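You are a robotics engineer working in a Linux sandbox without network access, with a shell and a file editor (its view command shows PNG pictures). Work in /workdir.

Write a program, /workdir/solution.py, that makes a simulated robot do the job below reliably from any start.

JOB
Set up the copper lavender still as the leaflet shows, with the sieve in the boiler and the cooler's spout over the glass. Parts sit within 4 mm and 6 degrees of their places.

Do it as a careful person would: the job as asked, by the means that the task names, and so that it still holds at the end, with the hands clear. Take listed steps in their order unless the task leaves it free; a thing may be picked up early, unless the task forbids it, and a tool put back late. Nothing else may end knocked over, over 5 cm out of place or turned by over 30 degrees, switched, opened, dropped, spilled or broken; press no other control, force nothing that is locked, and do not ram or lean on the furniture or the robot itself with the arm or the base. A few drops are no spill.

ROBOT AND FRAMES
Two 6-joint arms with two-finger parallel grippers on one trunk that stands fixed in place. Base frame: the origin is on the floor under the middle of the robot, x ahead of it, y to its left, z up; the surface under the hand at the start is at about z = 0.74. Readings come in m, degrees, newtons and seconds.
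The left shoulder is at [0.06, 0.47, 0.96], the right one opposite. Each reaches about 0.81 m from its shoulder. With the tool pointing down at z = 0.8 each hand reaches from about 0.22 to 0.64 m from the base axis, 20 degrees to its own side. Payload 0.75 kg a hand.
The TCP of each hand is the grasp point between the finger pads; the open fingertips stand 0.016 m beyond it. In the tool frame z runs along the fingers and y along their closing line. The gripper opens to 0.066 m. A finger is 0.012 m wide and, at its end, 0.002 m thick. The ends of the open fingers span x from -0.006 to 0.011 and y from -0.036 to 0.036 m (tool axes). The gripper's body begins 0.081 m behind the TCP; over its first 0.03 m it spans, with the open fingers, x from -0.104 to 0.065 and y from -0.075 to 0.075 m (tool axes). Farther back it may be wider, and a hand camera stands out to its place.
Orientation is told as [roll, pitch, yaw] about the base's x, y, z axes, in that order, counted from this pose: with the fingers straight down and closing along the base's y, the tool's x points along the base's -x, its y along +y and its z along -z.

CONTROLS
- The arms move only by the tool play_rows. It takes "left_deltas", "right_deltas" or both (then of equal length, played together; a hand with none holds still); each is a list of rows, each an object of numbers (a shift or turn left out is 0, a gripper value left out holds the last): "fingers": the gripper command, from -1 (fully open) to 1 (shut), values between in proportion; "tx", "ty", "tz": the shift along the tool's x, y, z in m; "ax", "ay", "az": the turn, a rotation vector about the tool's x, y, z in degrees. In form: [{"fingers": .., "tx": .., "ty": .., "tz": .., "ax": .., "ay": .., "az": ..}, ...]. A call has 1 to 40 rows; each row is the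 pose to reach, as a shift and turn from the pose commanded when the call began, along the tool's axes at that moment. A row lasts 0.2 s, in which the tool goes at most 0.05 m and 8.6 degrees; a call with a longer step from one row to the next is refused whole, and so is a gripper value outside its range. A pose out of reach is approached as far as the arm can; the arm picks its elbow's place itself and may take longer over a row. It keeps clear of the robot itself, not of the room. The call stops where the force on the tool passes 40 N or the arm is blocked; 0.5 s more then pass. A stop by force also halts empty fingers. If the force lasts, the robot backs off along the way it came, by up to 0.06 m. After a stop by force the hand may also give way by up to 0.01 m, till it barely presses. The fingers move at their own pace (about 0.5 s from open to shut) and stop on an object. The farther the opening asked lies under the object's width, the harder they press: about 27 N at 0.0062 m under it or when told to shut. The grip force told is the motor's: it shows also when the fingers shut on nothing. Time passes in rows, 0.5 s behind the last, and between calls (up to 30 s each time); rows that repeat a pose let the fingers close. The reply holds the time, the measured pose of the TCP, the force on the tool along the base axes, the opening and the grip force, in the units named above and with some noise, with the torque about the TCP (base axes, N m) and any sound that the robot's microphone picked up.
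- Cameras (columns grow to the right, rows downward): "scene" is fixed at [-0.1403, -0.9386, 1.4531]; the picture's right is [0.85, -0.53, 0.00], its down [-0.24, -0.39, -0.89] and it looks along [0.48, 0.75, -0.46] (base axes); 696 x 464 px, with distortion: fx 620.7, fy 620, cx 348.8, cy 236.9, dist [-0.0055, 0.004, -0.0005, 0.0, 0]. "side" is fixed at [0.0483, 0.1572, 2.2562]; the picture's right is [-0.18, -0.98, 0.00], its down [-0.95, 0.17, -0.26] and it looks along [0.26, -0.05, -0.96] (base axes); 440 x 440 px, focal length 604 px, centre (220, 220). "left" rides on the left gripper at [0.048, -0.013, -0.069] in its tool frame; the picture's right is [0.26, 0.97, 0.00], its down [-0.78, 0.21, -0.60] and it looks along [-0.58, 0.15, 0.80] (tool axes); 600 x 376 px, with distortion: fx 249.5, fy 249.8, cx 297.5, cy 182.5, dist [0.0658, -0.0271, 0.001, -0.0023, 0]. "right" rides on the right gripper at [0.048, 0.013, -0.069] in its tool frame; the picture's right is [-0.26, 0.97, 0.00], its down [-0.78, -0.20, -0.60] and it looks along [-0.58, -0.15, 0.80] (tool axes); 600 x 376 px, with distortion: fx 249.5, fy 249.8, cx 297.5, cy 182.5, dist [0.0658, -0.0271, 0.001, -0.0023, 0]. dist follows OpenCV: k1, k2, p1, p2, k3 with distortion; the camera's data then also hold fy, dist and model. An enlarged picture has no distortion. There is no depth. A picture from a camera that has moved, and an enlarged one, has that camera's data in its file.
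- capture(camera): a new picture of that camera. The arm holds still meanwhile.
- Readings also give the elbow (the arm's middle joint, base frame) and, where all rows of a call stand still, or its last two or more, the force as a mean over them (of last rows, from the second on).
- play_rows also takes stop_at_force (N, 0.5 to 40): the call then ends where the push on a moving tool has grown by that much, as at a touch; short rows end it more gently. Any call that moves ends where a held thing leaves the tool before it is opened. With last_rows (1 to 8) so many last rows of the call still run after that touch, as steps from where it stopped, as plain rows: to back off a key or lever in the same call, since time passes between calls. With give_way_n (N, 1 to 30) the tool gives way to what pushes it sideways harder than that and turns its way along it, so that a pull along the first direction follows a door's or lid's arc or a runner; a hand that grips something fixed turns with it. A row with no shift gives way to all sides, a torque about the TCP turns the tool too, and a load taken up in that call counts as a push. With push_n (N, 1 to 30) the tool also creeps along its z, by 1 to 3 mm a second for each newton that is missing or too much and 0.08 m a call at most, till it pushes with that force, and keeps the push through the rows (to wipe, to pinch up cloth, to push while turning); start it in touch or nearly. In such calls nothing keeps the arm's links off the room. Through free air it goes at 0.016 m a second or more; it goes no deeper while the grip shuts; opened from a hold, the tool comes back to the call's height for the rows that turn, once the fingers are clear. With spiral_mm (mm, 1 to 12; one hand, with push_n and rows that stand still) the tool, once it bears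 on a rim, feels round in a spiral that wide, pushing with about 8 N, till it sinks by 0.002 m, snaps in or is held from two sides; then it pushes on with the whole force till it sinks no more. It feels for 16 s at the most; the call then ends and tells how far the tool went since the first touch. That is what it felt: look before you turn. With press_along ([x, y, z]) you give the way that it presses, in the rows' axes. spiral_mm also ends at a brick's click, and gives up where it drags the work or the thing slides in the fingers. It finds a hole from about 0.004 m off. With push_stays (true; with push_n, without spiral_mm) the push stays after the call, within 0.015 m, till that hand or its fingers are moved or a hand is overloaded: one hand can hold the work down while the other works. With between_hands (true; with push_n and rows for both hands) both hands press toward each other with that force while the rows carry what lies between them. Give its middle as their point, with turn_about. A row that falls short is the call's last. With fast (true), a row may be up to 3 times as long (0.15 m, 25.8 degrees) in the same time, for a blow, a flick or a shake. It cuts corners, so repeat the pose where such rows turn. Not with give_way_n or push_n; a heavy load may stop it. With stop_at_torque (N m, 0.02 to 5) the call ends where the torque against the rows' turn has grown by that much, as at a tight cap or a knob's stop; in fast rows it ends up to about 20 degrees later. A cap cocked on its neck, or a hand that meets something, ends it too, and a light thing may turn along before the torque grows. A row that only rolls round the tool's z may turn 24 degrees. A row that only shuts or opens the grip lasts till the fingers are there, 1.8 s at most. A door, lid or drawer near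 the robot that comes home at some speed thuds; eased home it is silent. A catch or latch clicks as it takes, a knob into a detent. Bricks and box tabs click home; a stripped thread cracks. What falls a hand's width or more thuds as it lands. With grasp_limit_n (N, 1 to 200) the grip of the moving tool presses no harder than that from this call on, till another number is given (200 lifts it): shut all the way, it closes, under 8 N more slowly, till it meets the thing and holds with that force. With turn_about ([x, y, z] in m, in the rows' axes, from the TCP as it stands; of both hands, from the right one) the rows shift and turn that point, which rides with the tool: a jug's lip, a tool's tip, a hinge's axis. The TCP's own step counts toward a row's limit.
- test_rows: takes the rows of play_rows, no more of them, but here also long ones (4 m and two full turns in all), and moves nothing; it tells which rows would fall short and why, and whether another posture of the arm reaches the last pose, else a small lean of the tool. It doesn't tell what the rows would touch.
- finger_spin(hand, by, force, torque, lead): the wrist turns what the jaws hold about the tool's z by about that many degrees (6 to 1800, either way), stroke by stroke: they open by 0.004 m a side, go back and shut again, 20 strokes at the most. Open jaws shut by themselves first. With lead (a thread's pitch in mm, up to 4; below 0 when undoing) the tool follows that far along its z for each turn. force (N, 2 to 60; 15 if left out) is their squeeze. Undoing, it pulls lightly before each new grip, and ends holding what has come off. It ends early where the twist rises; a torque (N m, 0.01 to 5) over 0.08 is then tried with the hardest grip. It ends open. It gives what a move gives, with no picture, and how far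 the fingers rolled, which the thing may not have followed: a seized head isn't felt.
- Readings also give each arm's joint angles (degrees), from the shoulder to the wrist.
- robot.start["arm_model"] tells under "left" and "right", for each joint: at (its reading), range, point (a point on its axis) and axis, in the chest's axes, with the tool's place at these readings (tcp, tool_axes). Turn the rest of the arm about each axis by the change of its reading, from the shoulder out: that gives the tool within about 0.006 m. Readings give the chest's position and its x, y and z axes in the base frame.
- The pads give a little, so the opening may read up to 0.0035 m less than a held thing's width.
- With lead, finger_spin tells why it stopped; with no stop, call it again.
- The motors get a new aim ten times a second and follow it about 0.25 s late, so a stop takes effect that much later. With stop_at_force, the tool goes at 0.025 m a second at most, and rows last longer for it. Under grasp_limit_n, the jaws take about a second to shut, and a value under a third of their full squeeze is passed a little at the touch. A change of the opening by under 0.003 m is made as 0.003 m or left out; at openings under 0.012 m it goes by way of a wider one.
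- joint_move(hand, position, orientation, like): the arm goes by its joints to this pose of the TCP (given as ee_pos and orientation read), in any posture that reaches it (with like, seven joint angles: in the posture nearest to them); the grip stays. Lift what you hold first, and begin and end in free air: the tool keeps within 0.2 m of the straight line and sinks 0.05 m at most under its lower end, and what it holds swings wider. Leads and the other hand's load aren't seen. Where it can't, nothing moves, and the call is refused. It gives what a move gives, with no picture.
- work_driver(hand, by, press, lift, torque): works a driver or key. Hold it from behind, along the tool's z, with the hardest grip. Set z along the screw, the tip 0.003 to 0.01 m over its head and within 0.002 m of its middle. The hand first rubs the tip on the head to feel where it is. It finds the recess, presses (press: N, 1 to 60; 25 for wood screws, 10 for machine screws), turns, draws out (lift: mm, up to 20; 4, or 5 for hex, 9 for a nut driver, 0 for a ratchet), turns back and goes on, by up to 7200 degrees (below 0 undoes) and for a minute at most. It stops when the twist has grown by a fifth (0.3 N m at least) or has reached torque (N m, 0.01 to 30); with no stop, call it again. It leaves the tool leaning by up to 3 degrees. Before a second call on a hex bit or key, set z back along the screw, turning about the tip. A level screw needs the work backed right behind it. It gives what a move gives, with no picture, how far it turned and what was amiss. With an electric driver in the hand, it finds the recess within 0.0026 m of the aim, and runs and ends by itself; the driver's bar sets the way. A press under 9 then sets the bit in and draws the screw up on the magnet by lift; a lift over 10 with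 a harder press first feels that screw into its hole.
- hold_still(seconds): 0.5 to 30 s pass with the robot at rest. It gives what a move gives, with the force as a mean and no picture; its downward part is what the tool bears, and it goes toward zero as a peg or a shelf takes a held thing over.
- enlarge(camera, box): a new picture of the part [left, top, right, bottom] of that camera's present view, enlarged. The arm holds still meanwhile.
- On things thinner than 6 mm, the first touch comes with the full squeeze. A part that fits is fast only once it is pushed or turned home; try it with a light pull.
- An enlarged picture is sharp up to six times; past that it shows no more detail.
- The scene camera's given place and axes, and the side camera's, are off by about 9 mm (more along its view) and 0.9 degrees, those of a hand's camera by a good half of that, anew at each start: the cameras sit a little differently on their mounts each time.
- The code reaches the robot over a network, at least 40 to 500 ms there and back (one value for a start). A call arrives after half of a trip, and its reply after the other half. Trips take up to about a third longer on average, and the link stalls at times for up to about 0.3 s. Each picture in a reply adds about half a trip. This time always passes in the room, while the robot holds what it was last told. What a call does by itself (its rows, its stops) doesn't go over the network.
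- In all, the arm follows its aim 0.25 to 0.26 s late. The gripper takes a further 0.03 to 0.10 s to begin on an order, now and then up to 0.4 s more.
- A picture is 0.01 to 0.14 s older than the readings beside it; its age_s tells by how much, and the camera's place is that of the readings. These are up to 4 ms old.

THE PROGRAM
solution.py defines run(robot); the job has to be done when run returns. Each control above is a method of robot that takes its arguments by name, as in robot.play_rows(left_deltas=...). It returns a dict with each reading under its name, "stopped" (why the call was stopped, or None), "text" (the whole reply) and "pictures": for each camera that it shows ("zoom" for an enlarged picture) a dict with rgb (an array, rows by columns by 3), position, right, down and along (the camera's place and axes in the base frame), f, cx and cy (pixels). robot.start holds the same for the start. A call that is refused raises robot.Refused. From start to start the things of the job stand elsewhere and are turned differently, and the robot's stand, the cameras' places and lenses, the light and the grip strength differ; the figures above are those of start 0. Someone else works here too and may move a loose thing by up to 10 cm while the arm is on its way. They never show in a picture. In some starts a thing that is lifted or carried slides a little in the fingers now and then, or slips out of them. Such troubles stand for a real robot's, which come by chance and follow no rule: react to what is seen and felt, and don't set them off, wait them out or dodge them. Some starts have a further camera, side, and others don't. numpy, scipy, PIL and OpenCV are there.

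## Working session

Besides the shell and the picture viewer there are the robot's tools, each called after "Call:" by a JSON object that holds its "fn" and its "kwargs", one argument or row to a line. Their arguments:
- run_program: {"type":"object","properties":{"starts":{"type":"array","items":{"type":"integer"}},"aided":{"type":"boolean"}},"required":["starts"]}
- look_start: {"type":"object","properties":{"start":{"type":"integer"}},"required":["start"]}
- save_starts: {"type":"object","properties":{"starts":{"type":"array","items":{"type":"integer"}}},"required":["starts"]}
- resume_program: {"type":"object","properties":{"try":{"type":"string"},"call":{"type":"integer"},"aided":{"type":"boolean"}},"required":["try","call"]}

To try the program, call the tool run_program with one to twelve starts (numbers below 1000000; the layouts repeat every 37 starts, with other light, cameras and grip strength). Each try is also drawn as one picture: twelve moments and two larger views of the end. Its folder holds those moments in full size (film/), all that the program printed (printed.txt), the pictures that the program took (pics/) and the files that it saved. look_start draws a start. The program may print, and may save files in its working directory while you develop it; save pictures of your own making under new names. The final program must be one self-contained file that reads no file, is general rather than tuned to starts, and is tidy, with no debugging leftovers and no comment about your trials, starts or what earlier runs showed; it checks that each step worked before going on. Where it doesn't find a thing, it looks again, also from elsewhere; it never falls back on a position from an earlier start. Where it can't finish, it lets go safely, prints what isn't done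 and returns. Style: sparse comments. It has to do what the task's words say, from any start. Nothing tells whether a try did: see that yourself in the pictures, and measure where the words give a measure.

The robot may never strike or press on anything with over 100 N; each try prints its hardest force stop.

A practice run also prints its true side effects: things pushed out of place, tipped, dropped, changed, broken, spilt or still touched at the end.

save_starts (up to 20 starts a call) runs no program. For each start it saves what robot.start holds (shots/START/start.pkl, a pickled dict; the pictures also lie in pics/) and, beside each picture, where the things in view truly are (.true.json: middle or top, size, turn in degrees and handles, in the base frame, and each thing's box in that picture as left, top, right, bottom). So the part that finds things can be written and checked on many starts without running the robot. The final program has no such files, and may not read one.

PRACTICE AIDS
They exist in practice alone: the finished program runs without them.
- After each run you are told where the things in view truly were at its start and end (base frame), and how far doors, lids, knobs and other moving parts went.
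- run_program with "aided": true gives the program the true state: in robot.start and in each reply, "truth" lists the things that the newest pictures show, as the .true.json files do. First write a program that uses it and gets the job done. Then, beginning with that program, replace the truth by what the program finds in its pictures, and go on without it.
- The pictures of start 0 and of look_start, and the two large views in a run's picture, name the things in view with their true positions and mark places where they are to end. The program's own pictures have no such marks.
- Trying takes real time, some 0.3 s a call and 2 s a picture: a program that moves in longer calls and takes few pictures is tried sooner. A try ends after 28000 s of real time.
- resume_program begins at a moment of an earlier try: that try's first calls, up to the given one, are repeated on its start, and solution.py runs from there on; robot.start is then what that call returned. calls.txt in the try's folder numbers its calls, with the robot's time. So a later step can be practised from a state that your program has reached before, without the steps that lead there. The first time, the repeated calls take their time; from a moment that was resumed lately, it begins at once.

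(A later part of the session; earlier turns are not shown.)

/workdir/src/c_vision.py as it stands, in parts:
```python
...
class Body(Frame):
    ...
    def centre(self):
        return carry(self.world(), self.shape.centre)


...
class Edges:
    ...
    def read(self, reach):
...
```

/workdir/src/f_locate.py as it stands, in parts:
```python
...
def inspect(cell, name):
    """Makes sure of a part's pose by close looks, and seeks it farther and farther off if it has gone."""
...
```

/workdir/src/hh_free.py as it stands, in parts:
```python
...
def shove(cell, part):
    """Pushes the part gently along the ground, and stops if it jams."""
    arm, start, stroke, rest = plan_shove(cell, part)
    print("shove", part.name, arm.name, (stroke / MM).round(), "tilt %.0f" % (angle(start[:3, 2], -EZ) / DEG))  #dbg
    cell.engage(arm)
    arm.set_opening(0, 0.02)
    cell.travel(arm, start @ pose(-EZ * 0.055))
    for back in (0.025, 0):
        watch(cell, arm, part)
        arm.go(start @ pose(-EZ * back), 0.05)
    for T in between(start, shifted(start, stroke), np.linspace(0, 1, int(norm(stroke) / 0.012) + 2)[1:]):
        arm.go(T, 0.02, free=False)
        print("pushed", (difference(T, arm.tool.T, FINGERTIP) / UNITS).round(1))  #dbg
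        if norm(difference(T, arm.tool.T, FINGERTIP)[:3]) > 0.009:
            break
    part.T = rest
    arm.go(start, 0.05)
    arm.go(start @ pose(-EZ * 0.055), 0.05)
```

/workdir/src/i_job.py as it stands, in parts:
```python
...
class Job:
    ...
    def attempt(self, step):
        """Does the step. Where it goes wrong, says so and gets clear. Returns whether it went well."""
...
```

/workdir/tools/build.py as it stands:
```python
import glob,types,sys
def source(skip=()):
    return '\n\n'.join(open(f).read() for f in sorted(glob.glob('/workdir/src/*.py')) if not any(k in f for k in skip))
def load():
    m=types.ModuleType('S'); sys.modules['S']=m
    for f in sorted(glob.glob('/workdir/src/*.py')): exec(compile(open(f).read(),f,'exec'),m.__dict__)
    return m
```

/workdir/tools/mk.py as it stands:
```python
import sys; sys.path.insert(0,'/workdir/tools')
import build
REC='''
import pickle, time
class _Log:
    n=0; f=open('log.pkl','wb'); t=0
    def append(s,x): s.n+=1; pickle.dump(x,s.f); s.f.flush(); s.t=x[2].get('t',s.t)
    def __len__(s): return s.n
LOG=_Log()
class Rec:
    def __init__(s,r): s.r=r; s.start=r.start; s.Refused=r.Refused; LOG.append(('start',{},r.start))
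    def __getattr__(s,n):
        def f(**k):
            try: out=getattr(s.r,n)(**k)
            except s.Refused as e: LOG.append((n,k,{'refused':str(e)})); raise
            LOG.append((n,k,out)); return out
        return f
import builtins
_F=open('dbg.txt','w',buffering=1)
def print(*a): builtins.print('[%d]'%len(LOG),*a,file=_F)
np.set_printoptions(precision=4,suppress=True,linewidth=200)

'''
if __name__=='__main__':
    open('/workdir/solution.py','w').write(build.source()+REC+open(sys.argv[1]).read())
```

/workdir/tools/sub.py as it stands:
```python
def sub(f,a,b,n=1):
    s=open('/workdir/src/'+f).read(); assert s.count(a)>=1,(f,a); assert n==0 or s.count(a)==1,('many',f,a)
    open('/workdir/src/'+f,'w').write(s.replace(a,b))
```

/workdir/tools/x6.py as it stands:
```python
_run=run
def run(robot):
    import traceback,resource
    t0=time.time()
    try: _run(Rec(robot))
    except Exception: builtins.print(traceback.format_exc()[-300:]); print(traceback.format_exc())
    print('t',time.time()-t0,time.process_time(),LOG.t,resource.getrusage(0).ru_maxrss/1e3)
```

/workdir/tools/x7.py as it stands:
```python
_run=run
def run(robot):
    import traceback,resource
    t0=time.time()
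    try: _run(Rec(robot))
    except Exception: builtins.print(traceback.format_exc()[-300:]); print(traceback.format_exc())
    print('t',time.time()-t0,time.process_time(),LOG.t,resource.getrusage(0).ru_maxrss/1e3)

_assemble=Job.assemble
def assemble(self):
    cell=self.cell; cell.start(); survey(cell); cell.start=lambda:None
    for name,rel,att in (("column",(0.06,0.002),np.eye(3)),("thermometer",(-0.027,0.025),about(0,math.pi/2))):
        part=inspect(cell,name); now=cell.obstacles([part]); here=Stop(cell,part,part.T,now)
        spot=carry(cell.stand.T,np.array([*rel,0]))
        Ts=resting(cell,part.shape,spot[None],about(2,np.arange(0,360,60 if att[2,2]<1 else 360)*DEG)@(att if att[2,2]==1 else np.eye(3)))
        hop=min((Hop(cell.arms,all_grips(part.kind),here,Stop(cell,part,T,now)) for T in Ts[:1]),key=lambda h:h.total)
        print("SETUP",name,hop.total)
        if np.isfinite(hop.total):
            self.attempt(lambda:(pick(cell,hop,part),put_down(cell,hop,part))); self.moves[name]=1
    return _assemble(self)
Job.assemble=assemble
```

```bash
cd /workdir/tools; python - <<'E'
s=open('x7.py').read()
s=s.replace('''    return _assemble(self)
''','''    for name in ("thermometer","boiler","collecting glass"):
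        part=inspect(cell,name); self.attempt(lambda:shove(cell,part)); print("EXPECT",part.centre().round(3)); inspect(cell,name)
    return _assemble(self)
''')
open('x7.py','w').write(s)
E
python mk.py x7.py
```

```text
(no output)
```

Call:
{"fn": "run_program", "kwargs": {
  "starts": [9]
}}

```text
start 9: the program ran to its end; ended at 2185 s after 1045 calls; force stops 0; side effects: none; picture: runs/027_start9/film.png
truly, at the start (base frame, m): spirit burner middle [0.415, 0.01, 0.769], turned 80.0 degrees; boiler middle [0.658, 0.355, 0.784], turned 1.0 degrees; sieve middle [0.423, 0.199, 0.769], turned 133.0 degrees; column middle [0.624, 0.264, 0.775], turned -88.0 degrees; onion head middle [0.531, 0.409, 0.782], turned 59.0 degrees; cooler middle [0.631, -0.11, 0.788], turned 20.0 degrees; cooling coil middle [0.425, -0.25, 0.799], turned 60.0 degrees; swan neck middle [0.597, -0.21, 0.802], turned 180.0 degrees; thermometer middle [0.448, -0.148, 0.765], turned -166.0 degrees; collecting glass middle [0.336, 0.076, 0.757], turned 91.0 degrees; still stand middle [0.56, 0.08, 0.795], turned -90.0 degrees; lavender still board middle [0.55, 0.08, 0.772], turned -90.0 degrees
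truly, at the end (base frame, m): spirit burner middle [0.579, 0.144, 0.785], turned 104.0 degrees; boiler middle [0.578, 0.145, 0.846], turned -19.0 degrees; sieve middle [0.579, 0.144, 0.881], turned 133.0 degrees; column middle [0.578, 0.145, 0.893], turned -126.0 degrees; onion head middle [0.578, 0.146, 0.938], turned 48.0 degrees; cooler middle [0.566, 0.01, 0.868], turned -90.0 degrees; cooling coil middle [0.58, 0.01, 0.883], turned 13.0 degrees; swan neck middle [0.579, 0.078, 0.966], turned -89.0 degrees; thermometer middle [0.579, 0.116, 1.013], turned -91.0 degrees; collecting glass middle [0.521, 0.008, 0.792], turned 25.0 degrees
truly, parts that move: brown carton back top flap turns from 90 (shut) to 0 (open) degrees: 0 at the start, 0 to 0 on the way, 0 at the end; brown carton front top flap turns from 90 (shut) to 0 (open) degrees: 0 at the start, 0 to 0 on the way, 0 at the end; brown carton left top flap turns from 90 (shut) to 0 (open) degrees: 0 at the start, 0 to 0 on the way, 0 at the end
```

```bash
cd /workdir; grep -v "observe\|witness\|unpropped\| down [a-z]\|mount\|support" runs/027_start9/dbg.txt | cut -c1-150 | sed -n 12,140p
```

```text
[54] found column 0.61 [0.626 0.281 0.775] tilt 0 [ 0. -0.  1.] 
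[54] SETUP column 8.475595940903212
[69] closed column 0.055 32.6 [-0.2  1.  -0.3  0.   0.1  0.3]
[82] let go column [-1.1 -1.2 -0.   0.1 -0.1 -0.3]
[92] found thermometer 0.46 [ 0.453 -0.133  0.765] tilt 0 [0. 0. 1.] 
[92] SETUP thermometer 11.385068683740835
[107] closed thermometer 0.0283 30.8 [-1.2  0.1 -1.3  0.2  0.  -0. ]
[120] let go thermometer [ 1.2  1.1  0.3  0.  -0.1  0.1]
[129] found thermometer 0.53 [0.537 0.122 0.781] tilt 3 [ 0. -0.  1.] 
[129] shove thermometer left [-16.  89.   0.] tilt 40
[139] pushed [-1.   0.6 -1.4  0.2 -0.   0.1]
[140] pushed [-0.5 -0.1 -1.5  0.1  0.1 -0.2]
[141] pushed [-0.2 -0.5 -2.   0.5  0.1 -0.1]
[142] pushed [-0.3  0.9 -0.7  0.3  0.   0.2]
[143] pushed [ 0.5  1.3 -2.3  0.3  0.1  0.1]
[144] pushed [ 0.3  0.1 -0.7  0.1 -0.1 -0.1]
[145] pushed [-1.  -1.2 -1.2  0.4  0.2 -0.3]
[146] pushed [ 0.5 -0.1 -1.1  0.2  0.1  0.1]
[148] EXPECT [0.523 0.201 0.781]
[154] found thermometer 0.51 [0.538 0.179 0.778] tilt 48 [0.7 0.1 0.7] 
[160] found boiler 0.66 [0.659 0.373 0.784] tilt 0 [0. 0. 1.] 
[160] shove boiler left [-61.  51.   0.] tilt 40
[169] pushed [-0.2  4.5  1.6 -0.1  0.3  0.4]
[170] pushed [-0.8  8.7 -4.8  0.4  0.6  0.7]
[172] EXPECT [0.606 0.418 0.784]
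[184] found boiler 0.61 [0.656 0.377 0.784] tilt 0 [-0. -0.  1.] 
[190] found boiler 0.60 [0.655 0.377 0.784] tilt 0 [-0. -0.  1.] 
[196] found collecting glass 0.47 [0.339 0.091 0.758] tilt 90 [-1. -0. -0.] 
[196] shove collecting glass right [-16.  89.   0.] tilt 30
[206] pushed [-0.6  0.6 -0.   0.1 -0.3 -0. ]
[207] pushed [ 1.2  0.8  2.1  0.5  0.  -0.4]
[208] pushed [-0.2  0.7  1.4  0.3 -0.2 -0.2]
[209] pushed [-1.   1.2 -0.5 -0.  -0.1  0.1]
[210] pushed [-0.4  1.9  0.8  0.4 -0.1  0. ]
[211] pushed [-0.8  1.5 -1.9  0.4 -0.1  0.1]
[212] pushed [-0.3  1.6 -0.3  0.4 -0.2  0. ]
[213] pushed [-1.6  1.1  1.2  0.2 -0.2  0.2]
[215] EXPECT [0.325 0.169 0.758]
[222] found collecting glass 0.51 [0.347 0.163 0.758] tilt 90 [-1.   0.3 -0. ] 
[228] found spirit burner 0.57 [0.419 0.025 0.769] tilt 0 [ 0. -0.  1.] 
[228] ===== spirit burner  487.8
[228] plan spirit burner  left seat cost 2.7 width 5 tilts 15u 15u drop 0.0 [69.  4.] [54. -1.]
[243] closed spirit burner 0.0036 33.1 [-0.3 -0.6 -0.5  0.1  0.1 -0.1]
[256] let go spirit burner [ 0.8 -0.6  1.5 -1.  -0.8  0.1]
[261] misfit spirit burner [ 0.5 -0.5  0.4  0.1 -0.1  0. ] True
[267] found collecting glass 0.40 [0.347 0.162 0.758] tilt 90 [-1.   0.3 -0. ] unsure
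[270] found collecting glass 0.42 [0.346 0.162 0.758] tilt 90 [-1.   0.3 -0. ] 
[270] ===== collecting glass  562.2
[270] plan collecting glass  left seat cost 7.7 width 36 tilts 31u 60o drop 0.0 [ 124. -112.] [86. 45.]
[283] closed collecting glass 0.0349 31.0 [-0.1 -0.   0.1  0.1 -0.1 -0. ]
[299] let go collecting glass [-0.1 -0.5  1.2 -0.1 -0.   0.1]
[304] misfit collecting glass [ 0.2 -1.5  1.3  0.1  0.1 -0. ] True
[310] found boiler 0.62 [0.655 0.377 0.784] tilt 0 [-0. -0.  1.] 
[310] ===== boiler  641.9
[310] plan boiler  left seat cost 0.2 width 56 tilts 20o 20o drop 0.0 [  57. -125.] [  52. -132.]
[325] closed boiler 0.0543 32.1 [-0.3 -0.7 -1.3 -0.  -0.  -0.1]
[338] let go boiler [ 0.6  0.2  0.7 -0.1 -0.2  0.2]
[343] misfit boiler [0.5 0.1 0.6 0.2 0.3 0. ] True
[350] found cooling coil 0.38 [ 0.432 -0.235  0.799] tilt 0 [-0. -0.  1.] 
[357] found sieve 0.61 [0.426 0.215 0.769] tilt 0 [-0. -0.  1.] 
[357] ===== sieve  736.7
[357] plan sieve  left seat cost 0.3 width 13 tilts 20u 20u drop 0.0 [112.  15.] [55. 11.]
[371] closed sieve 0.0113 31.0 [-1.2 -0.5 -0.1  0.1  0.3  0.1]
[386] let go sieve [ 1.5 -0.1  0.2  0.1  0.   0.1]
[392] misfit sieve [ 1.7 -0.3 -0.2  0.   0.1  0. ] True
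[398] found column 0.54 [0.622 0.098 0.791] tilt 0 [-0.  0.  1.] 
[398] ===== column  815.4
[398] no grip brings the column to its place
[404] found column 0.57 [0.622 0.098 0.791] tilt 0 [-0. -0.  1.] 
[410] found sieve 0.55 [0.584 0.162 0.881] tilt 0 [0. 0. 1.] 
[410] ===== sieve aside 873.9
[410] plan sieve  left set down [ 0.33 -0.01  0.74] tilt 0 cost 7.8 width 13 tilts 20u 20u drop 0 [ 53. -14.] [ 82. -15.]
[424] closed sieve 0.0115 30.0 [ 0.3 -1.  -0.7  0.   0.2  0.1]
[433] let go sieve [ 0.1 -0.6  0.2 -0.2 -0.2  0. ]
[442] found column 0.51 [0.622 0.098 0.791] tilt 0 [-0.  0.  1.] 
[448] found boiler 0.63 [0.581 0.162 0.846] tilt 0 [ 0. -0.  1.] 
[448] ===== boiler aside 946.2
[448] plan boiler  left set down [0.33 0.13 0.74] tilt 0 cost 6.6 width 56 tilts 20u 20u drop 0 [57. -1.] [114.  -2.]
[460] closed boiler 0.0554 32.3 [ 0.1  0.1  0.7 -0.  -0.2 -0. ]
[468] let go boiler [ 1.7 -0.7  0.3  0.  -0.3 -0.2]
[480] misfit spirit burner [ 0.3 -0.2  0.3  0.1 -0.3 -0. ] True
[480] misfit collecting glass [-0.4 -0.5  1.1  2.5  0.5 -0. ] True
[487] found column 0.59 [0.622 0.098 0.791] tilt 0 [ 0. -0.  1.] 
[487] ===== column aside 1029.0
[487] plan column  left set down [0.49 0.58 0.74] tilt 0 cost 9.5 width 56 tilts 35u 35u drop 0 [49. 33.] [108. 119.]
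[498] closed column 0.0549 31.5 [ 0.4 -0.7  2.3  0.2 -0.2 -0.1]
[506] let go column [-0.8  0.9 -0.  -0.2  0.1 -0.2]
[516] found cooling coil 0.41 [ 0.432 -0.235  0.799] tilt 0 [ 0. -0.  1.] 
[523] found boiler 0.55 [0.335 0.133 0.772] tilt 0 [-0. -0.  1.] 
[523] ===== boiler  1110.4
[523] plan boiler  left seat cost 0.3 width 56 tilts 20u 20u drop 0.0 [114.  -2.] [57. -2.]
[538] closed boiler 0.0554 32.1 [ 1.2 -1.7  1.9 -0.2 -0.3  0.4]
[552] let go boiler [-0.6  0.6  0.1 -0.2  0.1 -0.1]
[557] misfit boiler [-0.6  0.5  0.1  0.   0.1 -0. ] True
[563] found sieve 0.48 [ 0.334 -0.007  0.757] tilt 0 [ 0. -0.  1.] 
[563] ===== sieve  1174.7
[563] plan sieve  left seat cost 0.3 width 13 tilts 20u 20u drop 0.0 [ 81. -31.] [ 54. -26.]
[575] closed sieve 0.0116 30.9 [ 0.9  0.1  0.2  0.1 -0.   0.2]
[589] let go sieve [ 1.2 -1.   0.2  0.  -0.1 -0. ]
[595] misfit sieve [ 1.5 -1.1 -0.2  0.   0.1 -0. ] True
[601] found column 0.57 [0.489 0.576 0.763] tilt 0 [0. 0. 1.] 
[601] ===== column  1241.4
[601] plan column  left seat cost 0.6 width 56 tilts 45u 45u drop 0.0 [ 94. 134.] [56. 87.]
[612] closed column 0.0552 31.6 [ 0.6 -0.3 -2.1  0.2  0.3  0.1]
[626] let go column [-0.6  0.4  0.4  0.1  0.   0.1]
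[631] misfit column [-0.6  0.4  0.5  0.2  0.2 -0. ] True
[637] found onion head 0.51 [0.531 0.425 0.782] tilt 0 [-0.  0.  1.] 
[637] ===== onion head  1305.7
[637] plan onion head  left seat cost 0.4 width 22 tilts 25u 25u drop 0.0 [109.  35.] [52. 24.]
[652] closed onion head 0.021 31.8 [-0.3  0.4 -0.   0.3 -0.1  0.2]
[656] the left arm stopped: stopped in row 6 (left hand): the held thing left the tool; the commanded pose is now the measured one
[669] found onion head 0.50 [0.537 0.415 0.782] tilt 0 [-0.  0.  1.] 
[675] found onion head 0.57 [0.537 0.415 0.782] tilt 0 [-0. -0.  1.] 
[675] ===== onion head  1377.3
[675] plan onion head  left seat cost 0.4 width 22 tilts 25u 25u drop 0.0 [108.  34.] [53. 24.]
[688] closed onion head 0.0206 31.0 [ 0.2 -0.4 -0.3  0.2 -0.1 -0.2]
[694] the onion head has shifted in the fingers
[695] plan onion head held left seat cost 0.2 width 21 tilts 25u 26u drop 0.0 [48. 23.] [53. 24.]
[707] the onion head doesn't go in
[708] plan onion head held left seat cost 0.7 width 21 tilts 27u 26u drop 0.0 [49. 23.] [ 55. -15.]
[720] let go onion head [ 0.7  0.6  0.5  0.  -0.2 -0.1]
[725] misfit onion head [ 0.8  0.7  0.2  0.2 -0.6 -0. ] True
[732] found cooler 0.52 [ 0.636 -0.093  0.788] tilt 0 [-0.  0.  1.] 
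[732] ===== cooler  1475.5
[732] plan cooler  right set down [ 0.51 -0.36  0.74] tilt 0 cost 8.1 width 52 tilts 50u 50u drop 0 [69. 77.] [ 70. 137.]
[747] closed cooler 0.0519 31.6 [ 1.4  0.9  3.9  0.1 -0.3 -0.1]
[755] let go cooler [ 1.1  1.6 -0.5  0.  -0.1 -0.2]
[764] found cooler 0.55 [ 0.499 -0.363  0.776] tilt 0 [ 0. -0.  1.] 
[764] ===== cooler  1545.3
```

```bash
cd /workdir/tools; export OMP_NUM_THREADS=1; python replay.py 27 9 164 172 w; python replay.py 27 9 139 146 w 2>&1 | tail -3; grep -v "observe\|witness\|unpropped\| down [a-z]\|mount\|support\|misfit" ../runs/027_start9/dbg.txt | cut -c1-150 | sed -n '128,$p' | tail -32
```

```text
164 left 8 t 337.6 w 0.0 F 23.4 [-0.8, -0.7, 0.2]  []
167 left 7 t 341.1 w 0.0 F 23.3 [4.9, -2.1, -1.4]  []
168 left 7 t 343.5 w 0.0 F 23.2 [4.8, -1.5, -0.8]  []
169 left 8 t 345.9 w 0.0 F 22.9 [4.2, -2.8, 0.1]  []
170 left 6 t 348.0 w 0.0 F 22.6 [-3.4, 1.8, 0.8]  []
171 left 10 t 350.8 w 0.0 F 22.9 [4.1, -3.0, -0.4]  []
172 left 14 t 354.4 w 0.0 F 22.7 [3.8, -3.2, -0.6]  []
  File "/workdir/tools/mont.py", line 6, in mont
    w=max(i.width for i in ims); h=max(i.height for i in ims)
ValueError: max() iterable argument is empty
[889] plan swan neck  right seat cost 6.2 width 12 tilts 63u 63u drop 0.0 [61. 55.] [ 46. -71.]
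[903] closed swan neck 0.0108 33.2 [-0.2 -1.  -0.8 -0.   0.   0.1]
[926] let go swan neck [-1.   0.4 -0.1  0.1  0.2  0.2]
[941] found thermometer 0.47 [0.538 0.179 0.778] tilt 47 [0.7 0.1 0.7] 
[941] ===== thermometer  1873.4
[941] no grip brings the thermometer to its place
[947] found thermometer 0.52 [0.538 0.179 0.777] tilt 47 [0.7 0.  0.7] 
[947] ===== thermometer  1916.4
[947] shove thermometer left [-16.  89.   0.] tilt 50
[956] pushed [ 1.5  1.   5.2 -0.  -0.2  0.2]
[957] pushed [ 0.1  2.3  4.   0.2 -0.2  0.2]
[958] pushed [ 0.2  1.   3.7  0.  -0.2  0.1]
[959] pushed [ 1.6  0.2  4.2  0.1 -0.2  0.1]
[960] pushed [ 0.4  1.8  3.2 -0.1 -0.1  0.3]
[961] pushed [ 0.5 -1.2  3.3 -0.1 -0.1 -0.1]
[962] pushed [ 1.3  0.6  5.3 -0.2 -0.5  0.3]
[963] pushed [-0.5  1.8  1.9  0.  -0.1  0.2]
[965] no grip brings the thermometer to its place
[971] found thermometer 0.45 [0.534 0.265 0.765] tilt 180 [ 0. -0. -1.] 
[971] ===== thermometer  2001.3
[971] plan thermometer  left set down [0.51 0.46 0.75] tilt 90 cost 12.6 width 30 tilts 50u 40o drop 0 [ 79. 125.] [87. 50.]
[983] closed thermometer 0.0283 31.0 [-0.5 -0.  -0.1  0.  -0.  -0.2]
[989] the thermometer has shifted in the fingers
[989] plan thermometer held left set down [0.51 0.46 0.75] tilt 90 cost 8.1 width 29 tilts 40o 40o drop 0 [87. 52.] [86. 49.]
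[994] let go thermometer [-0.5  0.4  0.1  0.1  0.   0. ]
[1003] found thermometer 0.53 [0.51  0.476 0.755] tilt 90 [-0.  1.  0.] 
[1003] ===== thermometer  2096.5
[1003] plan thermometer  left seat cost 1.5 width 30 tilts 40o 50u drop 0.0 [ 88. -48.] [ 54. -67.]
[1017] closed thermometer 0.0283 31.0 [-0.3 -0.1 -0.5  0.1  0.2 -0.1]
[1029] let go thermometer [ 1.   0.7 -0.   0.5 -0.7 -0.3]
[1046] The still is set up.
[1046] t 3240.7674973011017 352.757227263 2185.2 465.128
```

```bash
cd /workdir/tools; python - <<'E'
from sub import sub
sub('hh_free.py','FINGERTIP)[:3]) > 0.009:','FINGERTIP)[:3]) > 0.02:')
E
python mk.py x6.py; cp -r ../src ../bak/src_028
```

```text
(no output)
```

Call:
{"fn": "run_program", "kwargs": {
  "starts": [419,420,421,422,423,424,425,426,427,428,429,430]
}}

```text
start 419: the program ran to its end; ended at 808 s after 483 calls; force stops 0; side effects: none; picture: runs/028_start419/film.png
truly, at the start (base frame, m): spirit burner middle [0.357, 0.244, 0.757], turned 12.0 degrees; boiler middle [0.645, 0.305, 0.784], turned -90.0 degrees; sieve middle [0.4, 0.144, 0.769], turned 76.0 degrees; column middle [0.59, 0.213, 0.775], turned -90.0 degrees; onion head middle [0.537, 0.365, 0.782], turned 162.0 degrees; cooler middle [0.635, -0.192, 0.788], turned -117.0 degrees; cooling coil middle [0.543, -0.194, 0.799], turned 22.0 degrees; swan neck middle [0.597, -0.26, 0.802], turned 180.0 degrees; thermometer middle [0.442, 0.072, 0.765], turned -114.0 degrees; collecting glass middle [0.439, -0.076, 0.776], turned 14.0 degrees; still stand middle [0.56, 0.03, 0.795], turned -90.0 degrees; lavender still board middle [0.55, 0.03, 0.772], turned -90.0 degrees; lavender still leaflet middle [0.839, 0.322, 0.873], turned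 -92.0 degrees
truly, at the end (base frame, m): spirit burner middle [0.578, 0.095, 0.785], turned -31.0 degrees; boiler middle [0.579, 0.095, 0.846], turned -102.0 degrees; sieve middle [0.58, 0.094, 0.881], turned 49.0 degrees; column middle [0.579, 0.094, 0.893], turned -100.0 degrees; onion head middle [0.58, 0.093, 0.938], turned 158.0 degrees; cooler middle [0.565, -0.04, 0.868], turned -90.0 degrees; cooling coil middle [0.578, -0.04, 0.883], turned 6.0 degrees; swan neck middle [0.579, 0.027, 0.966], turned -90.0 degrees; thermometer middle [0.579, 0.064, 1.013], turned -138.0 degrees; collecting glass middle [0.519, -0.041, 0.792], turned 7.0 degrees
truly, parts that move: brown carton left top flap turns from 90 (shut) to 0 (open) degrees: 0 at the start, 0 to 0 on the way, 0 at the end; brown carton front top flap turns from 90 (shut) to 0 (open) degrees: 0 at the start, 0 to 0 on the way, 0 at the end; brown carton back top flap turns from 90 (shut) to 0 (open) degrees: 0 at the start, 0 to 0 on the way, 0 at the end

start 420: the program ran to its end; ended at 773 s after 492 calls; force stops 0; side effects: none; picture: runs/028_start420/film.png
truly, at the start (base frame, m): spirit burner middle [0.373, -0.002, 0.763], turned 58.0 degrees; boiler middle [0.655, 0.26, 0.784], turned -173.0 degrees; sieve middle [0.368, 0.275, 0.763], turned 115.0 degrees; column middle [0.548, 0.203, 0.775], turned 64.0 degrees; onion head middle [0.526, 0.315, 0.782], turned 23.0 degrees; cooler middle [0.633, -0.241, 0.788], turned 34.0 degrees; cooling coil middle [0.545, -0.21, 0.799], turned -90.0 degrees; swan neck middle [0.598, -0.31, 0.802], turned -180.0 degrees; thermometer middle [0.47, -0.274, 0.765], turned -122.0 degrees; collecting glass middle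 [0.447, -0.043, 0.776], turned -33.0 degrees; still stand middle [0.56, -0.02, 0.795], turned -90.0 degrees; lavender still board middle [0.55, -0.02, 0.772], turned -90.0 degrees
truly, at the end (base frame, m): spirit burner middle [0.579, 0.045, 0.785], turned 113.0 degrees; boiler middle [0.579, 0.045, 0.846], turned 166.0 degrees; sieve middle [0.579, 0.045, 0.881], turned 179.0 degrees; column middle [0.58, 0.045, 0.893], turned 22.0 degrees; onion head middle [0.58, 0.044, 0.938], turned 42.0 degrees; cooler middle [0.566, -0.09, 0.868], turned -88.0 degrees; cooling coil middle [0.58, -0.089, 0.883], turned -90.0 degrees; swan neck middle [0.58, -0.022, 0.966], turned -90.0 degrees; thermometer middle [0.581, 0.016, 1.013], turned -137.0 degrees; collecting glass middle [0.521, -0.09, 0.792], turned -44.0 degrees
truly, parts that move: brown carton left top flap turns from 90 (shut) to 0 (open) degrees: 0 at the start, 0 to 0 on the way, 0 at the end; brown carton front top flap turns from 90 (shut) to 0 (open) degrees: 0 at the start, 0 to 0 on the way, 0 at the end; brown carton back top flap turns from 90 (shut) to 0 (open) degrees: 0 at the start, 0 to 0 on the way, 0 at the end

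start 421: the program ran to its end; ended at 707 s after 462 calls; force stops 0; side effects: none; picture: runs/028_start421/film.png
truly, at the start (base frame, m): spirit burner middle [0.371, 0.125, 0.763], turned 152.0 degrees; boiler middle [0.632, 0.285, 0.784], turned 75.0 degrees; sieve middle [0.449, 0.159, 0.769], turned -65.0 degrees; column middle [0.64, 0.154, 0.775], turned 180.0 degrees; onion head middle [0.428, 0.34, 0.776], turned 26.0 degrees; cooler middle [0.647, -0.21, 0.788], turned -90.0 degrees; cooling coil middle [0.545, -0.258, 0.799], turned 137.0 degrees; swan neck middle [0.597, -0.31, 0.802], turned 180.0 degrees; thermometer middle [0.378, -0.014, 0.753], turned -1.0 degrees; collecting glass middle [0.358, -0.182, 0.764], turned -58.0 degrees; still stand middle [0.56, -0.02, 0.795], turned -90.0 degrees; lavender still board middle [0.55, -0.02, 0.772], turned -90.0 degrees
truly, at the end (base frame, m): spirit burner middle [0.579, 0.044, 0.785], turned -118.0 degrees; boiler middle [0.579, 0.044, 0.846], turned 56.0 degrees; sieve middle [0.579, 0.043, 0.881], turned -29.0 degrees; column middle [0.579, 0.045, 0.893], turned 166.0 degrees; onion head middle [0.578, 0.046, 0.938], turned 104.0 degrees; cooler middle [0.564, -0.09, 0.868], turned -91.0 degrees; cooling coil middle [0.578, -0.091, 0.883], turned 125.0 degrees; swan neck middle [0.578, -0.023, 0.966], turned -91.0 degrees; thermometer middle [0.579, 0.015, 1.013], turned 59.0 degrees; collecting glass middle [0.521, -0.09, 0.792], turned -70.0 degrees
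truly, parts that move: brown carton back top flap turns from 90 (shut) to 0 (open) degrees: 0 at the start, 0 to 0 on the way, 0 at the end; brown carton left top flap turns from 90 (shut) to 0 (open) degrees: 0 at the start, 0 to 0 on the way, 0 at the end

start 422: the program ran to its end; ended at 848 s after 505 calls; force stops 0; side effects: none; picture: runs/028_start422/film.png
truly, at the start (base frame, m): spirit burner middle [0.367, 0.153, 0.757], turned -154.0 degrees; boiler middle [0.666, 0.127, 0.784], turned -93.0 degrees; sieve middle [0.439, -0.026, 0.769], turned -51.0 degrees; column middle [0.548, 0.119, 0.775], turned 55.0 degrees; onion head middle [0.467, 0.217, 0.782], turned 148.0 degrees; cooler middle [0.603, -0.332, 0.788], turned 2.0 degrees; cooling coil middle [0.693, -0.193, 0.799], turned 0.0 degrees; swan neck middle [0.597, -0.41, 0.802], turned 180.0 degrees; thermometer middle [0.331, -0.339, 0.753], turned -10.0 degrees; collecting glass middle [0.472, -0.345, 0.776], turned -169.0 degrees; still stand middle [0.56, -0.12, 0.795], turned -90.0 degrees; lavender still board middle [0.55, -0.12, 0.772], turned -90.0 degrees
truly, at the end (base frame, m): spirit burner middle [0.578, -0.056, 0.785], turned -168.0 degrees; boiler middle [0.579, -0.056, 0.846], turned -100.0 degrees; sieve middle [0.579, -0.056, 0.881], turned -48.0 degrees; column middle [0.579, -0.056, 0.893], turned 17.0 degrees; onion head middle [0.579, -0.057, 0.938], turned 176.0 degrees; cooler middle [0.566, -0.19, 0.868], turned -90.0 degrees; cooling coil middle [0.579, -0.19, 0.883], turned 5.0 degrees; swan neck middle [0.58, -0.124, 0.966], turned -90.0 degrees; thermometer middle [0.58, -0.086, 1.013], turned 3.0 degrees; collecting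 glass middle [0.521, -0.19, 0.792], turned -154.0 degrees
truly, parts that move: brown carton back top flap turns from 90 (shut) to 0 (open) degrees: 0 at the start, 0 to 0 on the way, 0 at the end; brown carton front top flap turns from 90 (shut) to 0 (open) degrees: 0 at the start, 0 to 0 on the way, 0 at the end; brown carton left top flap turns from 90 (shut) to 0 (open) degrees: 0 at the start, 0 to 0 on the way, 0 at the end

start 423: the program ran to its end; ended at 975 s after 533 calls; force stops 0; side effects: none; picture: runs/028_start423/film.png
truly, at the start (base frame, m): spirit burner middle [0.366, 0.118, 0.762], turned -39.0 degrees; boiler middle [0.645, 0.155, 0.784], turned -90.0 degrees; sieve middle [0.376, 0.006, 0.764], turned 64.0 degrees; column middle [0.54, 0.064, 0.775], turned -126.0 degrees; onion head middle [0.493, 0.242, 0.776], turned -114.0 degrees; cooler middle [0.648, -0.322, 0.788], turned 125.0 degrees; cooling coil middle [0.689, -0.166, 0.799], turned -172.0 degrees; swan neck middle [0.597, -0.41, 0.802], turned 180.0 degrees; thermometer middle [0.385, -0.364, 0.753], turned -23.0 degrees; collecting glass middle [0.43, -0.228, 0.776], turned -85.0 degrees; still stand middle [0.56, -0.12, 0.795], turned -90.0 degrees; lavender still board middle [0.55, -0.12, 0.772], turned -90.0 degrees
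truly, at the end (base frame, m): spirit burner middle [0.579, -0.056, 0.785], turned -73.0 degrees; boiler middle [0.579, -0.055, 0.846], turned -89.0 degrees; sieve middle [0.58, -0.055, 0.881], turned 0.0 degrees; column middle [0.579, -0.055, 0.893], turned -100.0 degrees; onion head middle [0.579, -0.055, 0.938], turned 149.0 degrees; cooler middle [0.565, -0.189, 0.868], turned -90.0 degrees; cooling coil middle [0.579, -0.188, 0.883], turned -132.0 degrees; swan neck middle [0.58, -0.121, 0.966], turned -90.0 degrees; thermometer middle [0.579, -0.084, 1.013], turned -143.0 degrees; collecting glass middle [0.521, -0.19, 0.792], turned -86.0 degrees
truly, parts that move: brown carton back top flap turns from 90 (shut) to 0 (open) degrees: 0 at the start, 0 to 0 on the way, 0 at the end; brown carton front top flap turns from 90 (shut) to 0 (open) degrees: 0 at the start, 0 to 0 on the way, 0 at the end; brown carton left top flap turns from 90 (shut) to 0 (open) degrees: 0 at the start, 0 to 0 on the way, 0 at the end

start 424: the program ran to its end; ended at 830 s after 480 calls; force stops 0; side effects: none; picture: runs/028_start424/film.png
truly, at the start (base frame, m): spirit burner middle [0.368, 0.116, 0.762], turned 65.0 degrees; boiler middle [0.635, 0.304, 0.784], turned -4.0 degrees; sieve middle [0.44, -0.015, 0.769], turned -138.0 degrees; column middle [0.631, 0.179, 0.775], turned -27.0 degrees; onion head middle [0.53, 0.255, 0.782], turned -90.0 degrees; cooler middle [0.647, -0.21, 0.788], turned -90.0 degrees; cooling coil middle [0.534, -0.407, 0.761], turned 180.0 degrees; swan neck middle [0.597, -0.31, 0.802], turned 180.0 degrees; thermometer middle [0.347, -0.153, 0.753], turned 25.0 degrees; collecting glass middle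 [0.346, -0.063, 0.764], turned 46.0 degrees; still stand middle [0.56, -0.02, 0.795], turned -90.0 degrees; lavender still board middle [0.55, -0.02, 0.772], turned -90.0 degrees
truly, at the end (base frame, m): spirit burner middle [0.578, 0.045, 0.785], turned 58.0 degrees; boiler middle [0.579, 0.044, 0.846], turned -28.0 degrees; sieve middle [0.579, 0.043, 0.881], turned -122.0 degrees; column middle [0.579, 0.044, 0.893], turned -40.0 degrees; onion head middle [0.579, 0.044, 0.938], turned -73.0 degrees; cooler middle [0.564, -0.091, 0.868], turned -89.0 degrees; cooling coil middle [0.577, -0.091, 0.883], turned -30.0 degrees; swan neck middle [0.579, -0.023, 0.966], turned -91.0 degrees; thermometer middle [0.58, 0.015, 1.013], turned 124.0 degrees; collecting glass middle [0.521, -0.09, 0.792], turned 31.0 degrees
truly, parts that move: brown carton back top flap turns from 90 (shut) to 0 (open) degrees: 0 at the start, 0 to 0 on the way, 0 at the end; brown carton front top flap turns from 90 (shut) to 0 (open) degrees: 0 at the start, 0 to 0 on the way, 0 at the end; brown carton left top flap turns from 90 (shut) to 0 (open) degrees: 0 at the start, 0 to 0 on the way, 0 at the end

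start 425: the program ran to its end; ended at 936 s after 570 calls; force stops 0; side effects: none; picture: runs/028_start425/film.png
truly, at the start (base frame, m): spirit burner middle [0.464, -0.139, 0.769], turned -122.0 degrees; boiler middle [0.68, 0.266, 0.784], turned 94.0 degrees; sieve middle [0.442, 0.205, 0.769], turned 150.0 degrees; column middle [0.673, 0.16, 0.775], turned 119.0 degrees; onion head middle [0.58, 0.205, 0.782], turned -90.0 degrees; cooler middle [0.688, -0.292, 0.788], turned -134.0 degrees; cooling coil middle [0.59, -0.29, 0.799], turned 82.0 degrees; swan neck middle [0.647, -0.36, 0.802], turned 180.0 degrees; thermometer middle [0.522, -0.284, 0.765], turned 93.0 degrees; collecting glass middle [0.499, 0.035, 0.776], turned 16.0 degrees
truly, at the end (base frame, m): spirit burner middle [0.628, -0.005, 0.785], turned -62.0 degrees; boiler middle [0.629, -0.006, 0.846], turned 103.0 degrees; sieve middle [0.629, -0.007, 0.881], turned -142.0 degrees; column middle [0.63, -0.006, 0.893], turned 4.0 degrees; onion head middle [0.63, -0.006, 0.938], turned -167.0 degrees; cooler middle [0.616, -0.14, 0.868], turned -90.0 degrees; cooling coil middle [0.629, -0.141, 0.883], turned 64.0 degrees; swan neck middle [0.631, -0.073, 0.966], turned -90.0 degrees; thermometer middle [0.631, -0.036, 1.013], turned 41.0 degrees; collecting glass middle [0.572, -0.14, 0.792], turned -6.0 degrees
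truly, parts that move: brown carton back top flap turns from 90 (shut) to 0 (open) degrees: 0 at the start, 0 to 0 on the way, 0 at the end; brown carton front top flap turns from 90 (shut) to 0 (open) degrees: 0 at the start, 0 to 0 on the way, 0 at the end; brown carton left top flap turns from 90 (shut) to 0 (open) degrees: 0 at the start, 0 to 0 on the way, 0 at the end

start 426: the program ran to its end; ended at 766 s after 480 calls; force stops 0; side effects: none; picture: runs/028_start426/film.png
truly, at the start (base frame, m): spirit burner middle [0.347, -0.07, 0.757], turned 159.0 degrees; boiler middle [0.376, 0.325, 0.781], turned 130.0 degrees; sieve middle [0.438, 0.068, 0.769], turned -60.0 degrees; column middle [0.59, 0.163, 0.775], turned -90.0 degrees; onion head middle [0.569, 0.298, 0.782], turned 18.0 degrees; cooler middle [0.647, -0.21, 0.788], turned -90.0 degrees; cooling coil middle [0.552, -0.254, 0.799], turned -60.0 degrees; swan neck middle [0.597, -0.31, 0.802], turned 180.0 degrees; thermometer middle [0.354, -0.284, 0.753], turned -116.0 degrees; collecting glass middle [0.433, -0.269, 0.776], turned -175.0 degrees; still stand middle [0.56, -0.02, 0.795], turned -90.0 degrees; lavender still board middle [0.55, -0.02, 0.772], turned -90.0 degrees
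truly, at the end (base frame, m): spirit burner middle [0.579, 0.045, 0.785], turned 165.0 degrees; boiler middle [0.578, 0.045, 0.846], turned -169.0 degrees; sieve middle [0.579, 0.044, 0.881], turned -83.0 degrees; column middle [0.577, 0.045, 0.893], turned -98.0 degrees; onion head middle [0.577, 0.045, 0.938], turned 42.0 degrees; cooler middle [0.564, -0.09, 0.868], turned -88.0 degrees; cooling coil middle [0.578, -0.09, 0.883], turned -68.0 degrees; swan neck middle [0.577, -0.022, 0.966], turned -89.0 degrees; thermometer middle [0.577, 0.016, 1.013], turned -23.0 degrees; collecting glass middle [0.52, -0.09, 0.792], turned -174.0 degrees
truly, parts that move: brown carton back top flap turns from 90 (shut) to 0 (open) degrees: 0 at the start, 0 to 0 on the way, 0 at the end; brown carton front top flap turns from 90 (shut) to 0 (open) degrees: 0 at the start, 0 to 0 on the way, 0 at the end; brown carton left top flap turns from 90 (shut) to 0 (open) degrees: 0 at the start, 0 to 0 on the way, 0 at the end

start 427: the program ran to its end; ended at 758 s after 503 calls; force stops 0; side effects: none; picture: runs/028_start427/film.png
truly, at the start (base frame, m): spirit burner middle [0.45, 0.151, 0.769], turned -146.0 degrees; boiler middle [0.655, 0.261, 0.784], turned 105.0 degrees; sieve middle [0.344, 0.226, 0.757], turned 158.0 degrees; column middle [0.553, 0.106, 0.775], turned -175.0 degrees; onion head middle [0.503, 0.268, 0.782], turned -87.0 degrees; cooler middle [0.613, -0.301, 0.788], turned 79.0 degrees; cooling coil middle [0.42, -0.465, 0.761], turned -180.0 degrees; swan neck middle [0.598, -0.36, 0.802], turned -180.0 degrees; thermometer middle [0.335, -0.063, 0.753], turned 17.0 degrees; collecting glass middle [0.425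, -0.154, 0.776], turned 44.0 degrees; still stand middle [0.56, -0.07, 0.795], turned -90.0 degrees; lavender still board middle [0.55, -0.07, 0.772], turned -90.0 degrees
truly, at the end (base frame, m): spirit burner middle [0.577, -0.005, 0.785], turned 178.0 degrees; boiler middle [0.579, -0.005, 0.846], turned 103.0 degrees; sieve middle [0.58, -0.006, 0.881], turned -133.0 degrees; column middle [0.578, -0.005, 0.893], turned -151.0 degrees; onion head middle [0.578, -0.005, 0.938], turned -59.0 degrees; cooler middle [0.564, -0.14, 0.868], turned -88.0 degrees; cooling coil middle [0.578, -0.14, 0.883], turned -115.0 degrees; swan neck middle [0.579, -0.072, 0.966], turned -90.0 degrees; thermometer middle [0.58, -0.034, 1.013], turned -53.0 degrees; collecting glass middle [0.52, -0.139, 0.792], turned 34.0 degrees
truly, parts that move: brown carton left top flap turns from 90 (shut) to 0 (open) degrees: 0 at the start, 0 to 0 on the way, 0 at the end; brown carton front top flap turns from 90 (shut) to 0 (open) degrees: 0 at the start, 0 to 0 on the way, 0 at the end; brown carton back top flap turns from 90 (shut) to 0 (open) degrees: 0 at the start, 0 to 0 on the way, 0 at the end

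start 428: the program ran to its end; ended at 774 s after 487 calls; force stops 0; side effects: none; picture: runs/028_start428/film.png
truly, at the start (base frame, m): spirit burner middle [0.428, -0.139, 0.769], turned 66.0 degrees; boiler middle [0.645, 0.255, 0.784], turned -90.0 degrees; sieve middle [0.403, 0.194, 0.769], turned 108.0 degrees; column middle [0.59, 0.163, 0.775], turned -90.0 degrees; onion head middle [0.535, 0.239, 0.782], turned 6.0 degrees; cooler middle [0.647, -0.21, 0.788], turned -90.0 degrees; cooling coil middle [0.542, -0.413, 0.761], turned -3.0 degrees; swan neck middle [0.597, -0.31, 0.802], turned 180.0 degrees; thermometer middle [0.383, -0.273, 0.753], turned -31.0 degrees; collecting glass middle [0.401, -0.054, 0.776], turned 73.0 degrees; still stand middle [0.56, -0.02, 0.795], turned -90.0 degrees; lavender still board middle [0.55, -0.02, 0.772], turned -90.0 degrees
truly, at the end (base frame, m): spirit burner middle [0.579, 0.046, 0.785], turned 78.0 degrees; boiler middle [0.579, 0.045, 0.846], turned -108.0 degrees; sieve middle [0.578, 0.044, 0.881], turned 148.0 degrees; column middle [0.579, 0.044, 0.893], turned -90.0 degrees; onion head middle [0.58, 0.045, 0.938], turned 26.0 degrees; cooler middle [0.565, -0.09, 0.868], turned -89.0 degrees; cooling coil middle [0.578, -0.09, 0.883], turned 135.0 degrees; swan neck middle [0.58, -0.023, 0.966], turned -91.0 degrees; thermometer middle [0.581, 0.014, 1.013], turned 64.0 degrees; collecting glass middle [0.52, -0.089, 0.792], turned 61.0 degrees
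truly, parts that move: brown carton left top flap turns from 90 (shut) to 0 (open) degrees: 0 at the start, 0 to 0 on the way, 0 at the end; brown carton front top flap turns from 90 (shut) to 0 (open) degrees: 0 at the start, 0 to 0 on the way, 0 at the end; brown carton back top flap turns from 90 (shut) to 0 (open) degrees: 0 at the start, 0 to 0 on the way, 0 at the end

start 429: the program ran to its end; ended at 778 s after 506 calls; force stops 0; side effects: none; picture: runs/028_start429/film.png
truly, at the start (base frame, m): spirit burner middle [0.367, 0.354, 0.757], turned 154.0 degrees; boiler middle [0.655, 0.388, 0.78], turned -90.0 degrees; sieve middle [0.407, 0.125, 0.769], turned 11.0 degrees; column middle [0.64, 0.21, 0.775], turned -172.0 degrees; onion head middle [0.53, 0.305, 0.782], turned -90.0 degrees; cooler middle [0.647, -0.16, 0.788], turned -90.0 degrees; cooling coil middle [0.542, -0.192, 0.799], turned -150.0 degrees; swan neck middle [0.598, -0.26, 0.802], turned -180.0 degrees; thermometer middle [0.415, 0.052, 0.765], turned -160.0 degrees; collecting glass middle [0.445, -0.037, 0.776], turned -37.0 degrees; still stand middle [0.56, 0.03, 0.795], turned -90.0 degrees; lavender still board middle [0.55, 0.03, 0.772], turned -90.0 degrees
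truly, at the end (base frame, m): spirit burner middle [0.579, 0.094, 0.785], turned -164.0 degrees; boiler middle [0.578, 0.094, 0.846], turned -135.0 degrees; sieve middle [0.578, 0.094, 0.881], turned 55.0 degrees; column middle [0.578, 0.094, 0.893], turned 164.0 degrees; onion head middle [0.578, 0.094, 0.938], turned -92.0 degrees; cooler middle [0.566, -0.04, 0.868], turned -88.0 degrees; cooling coil middle [0.58, -0.04, 0.883], turned -168.0 degrees; swan neck middle [0.58, 0.027, 0.966], turned -90.0 degrees; thermometer middle [0.579, 0.064, 1.013], turned -114.0 degrees; collecting glass middle [0.52, -0.039, 0.792], turned -45.0 degrees
truly, parts that move: brown carton back top flap turns from 90 (shut) to 0 (open) degrees: 0 at the start, 0 to 0 on the way, 0 at the end; brown carton front top flap turns from 90 (shut) to 0 (open) degrees: 0 at the start, 0 to 0 on the way, 0 at the end; brown carton left top flap turns from 90 (shut) to 0 (open) degrees: 0 at the start, 0 to 0 on the way, 0 at the end

start 430: the program ran to its end; ended at 1280 s after 712 calls; force stops 0; side effects: none; picture: runs/028_start430/film.png
truly, at the start (base frame, m): spirit burner middle [0.376, -0.122, 0.764], turned 105.0 degrees; boiler middle [0.639, 0.289, 0.784], turned -78.0 degrees; sieve middle [0.366, 0.241, 0.757], turned -26.0 degrees; column middle [0.64, 0.163, 0.775], turned 167.0 degrees; onion head middle [0.532, 0.187, 0.782], turned 18.0 degrees; cooler middle [0.625, -0.228, 0.788], turned 45.0 degrees; cooling coil middle [0.545, -0.21, 0.799], turned -90.0 degrees; swan neck middle [0.598, -0.31, 0.802], turned -180.0 degrees; thermometer middle [0.419, -0.337, 0.765], turned 92.0 degrees; collecting glass middle [0.462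, -0.239, 0.776], turned -58.0 degrees; still stand middle [0.56, -0.02, 0.795], turned -90.0 degrees; lavender still board middle [0.55, -0.02, 0.772], turned -90.0 degrees
truly, at the end (base frame, m): spirit burner middle [0.578, 0.045, 0.785], turned 160.0 degrees; boiler middle [0.579, 0.045, 0.846], turned -109.0 degrees; sieve middle [0.579, 0.043, 0.881], turned -59.0 degrees; column middle [0.58, 0.045, 0.893], turned 151.0 degrees; onion head middle [0.58, 0.045, 0.938], turned 43.0 degrees; cooler middle [0.566, -0.09, 0.868], turned -91.0 degrees; cooling coil middle [0.58, -0.09, 0.883], turned -81.0 degrees; swan neck middle [0.579, -0.022, 0.966], turned -90.0 degrees; thermometer middle [0.58, 0.016, 1.013], turned 49.0 degrees; collecting glass middle [0.521, -0.089, 0.792], turned -57.0 degrees
truly, parts that move: brown carton back top flap turns from 90 (shut) to 0 (open) degrees: 0 at the start, 0 to 0 on the way, 0 at the end; brown carton front top flap turns from 90 (shut) to 0 (open) degrees: 0 at the start, 0 to 0 on the way, 0 at the end; brown carton left top flap turns from 90 (shut) to 0 (open) degrees: 0 at the start, 0 to 0 on the way, 0 at the end
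```

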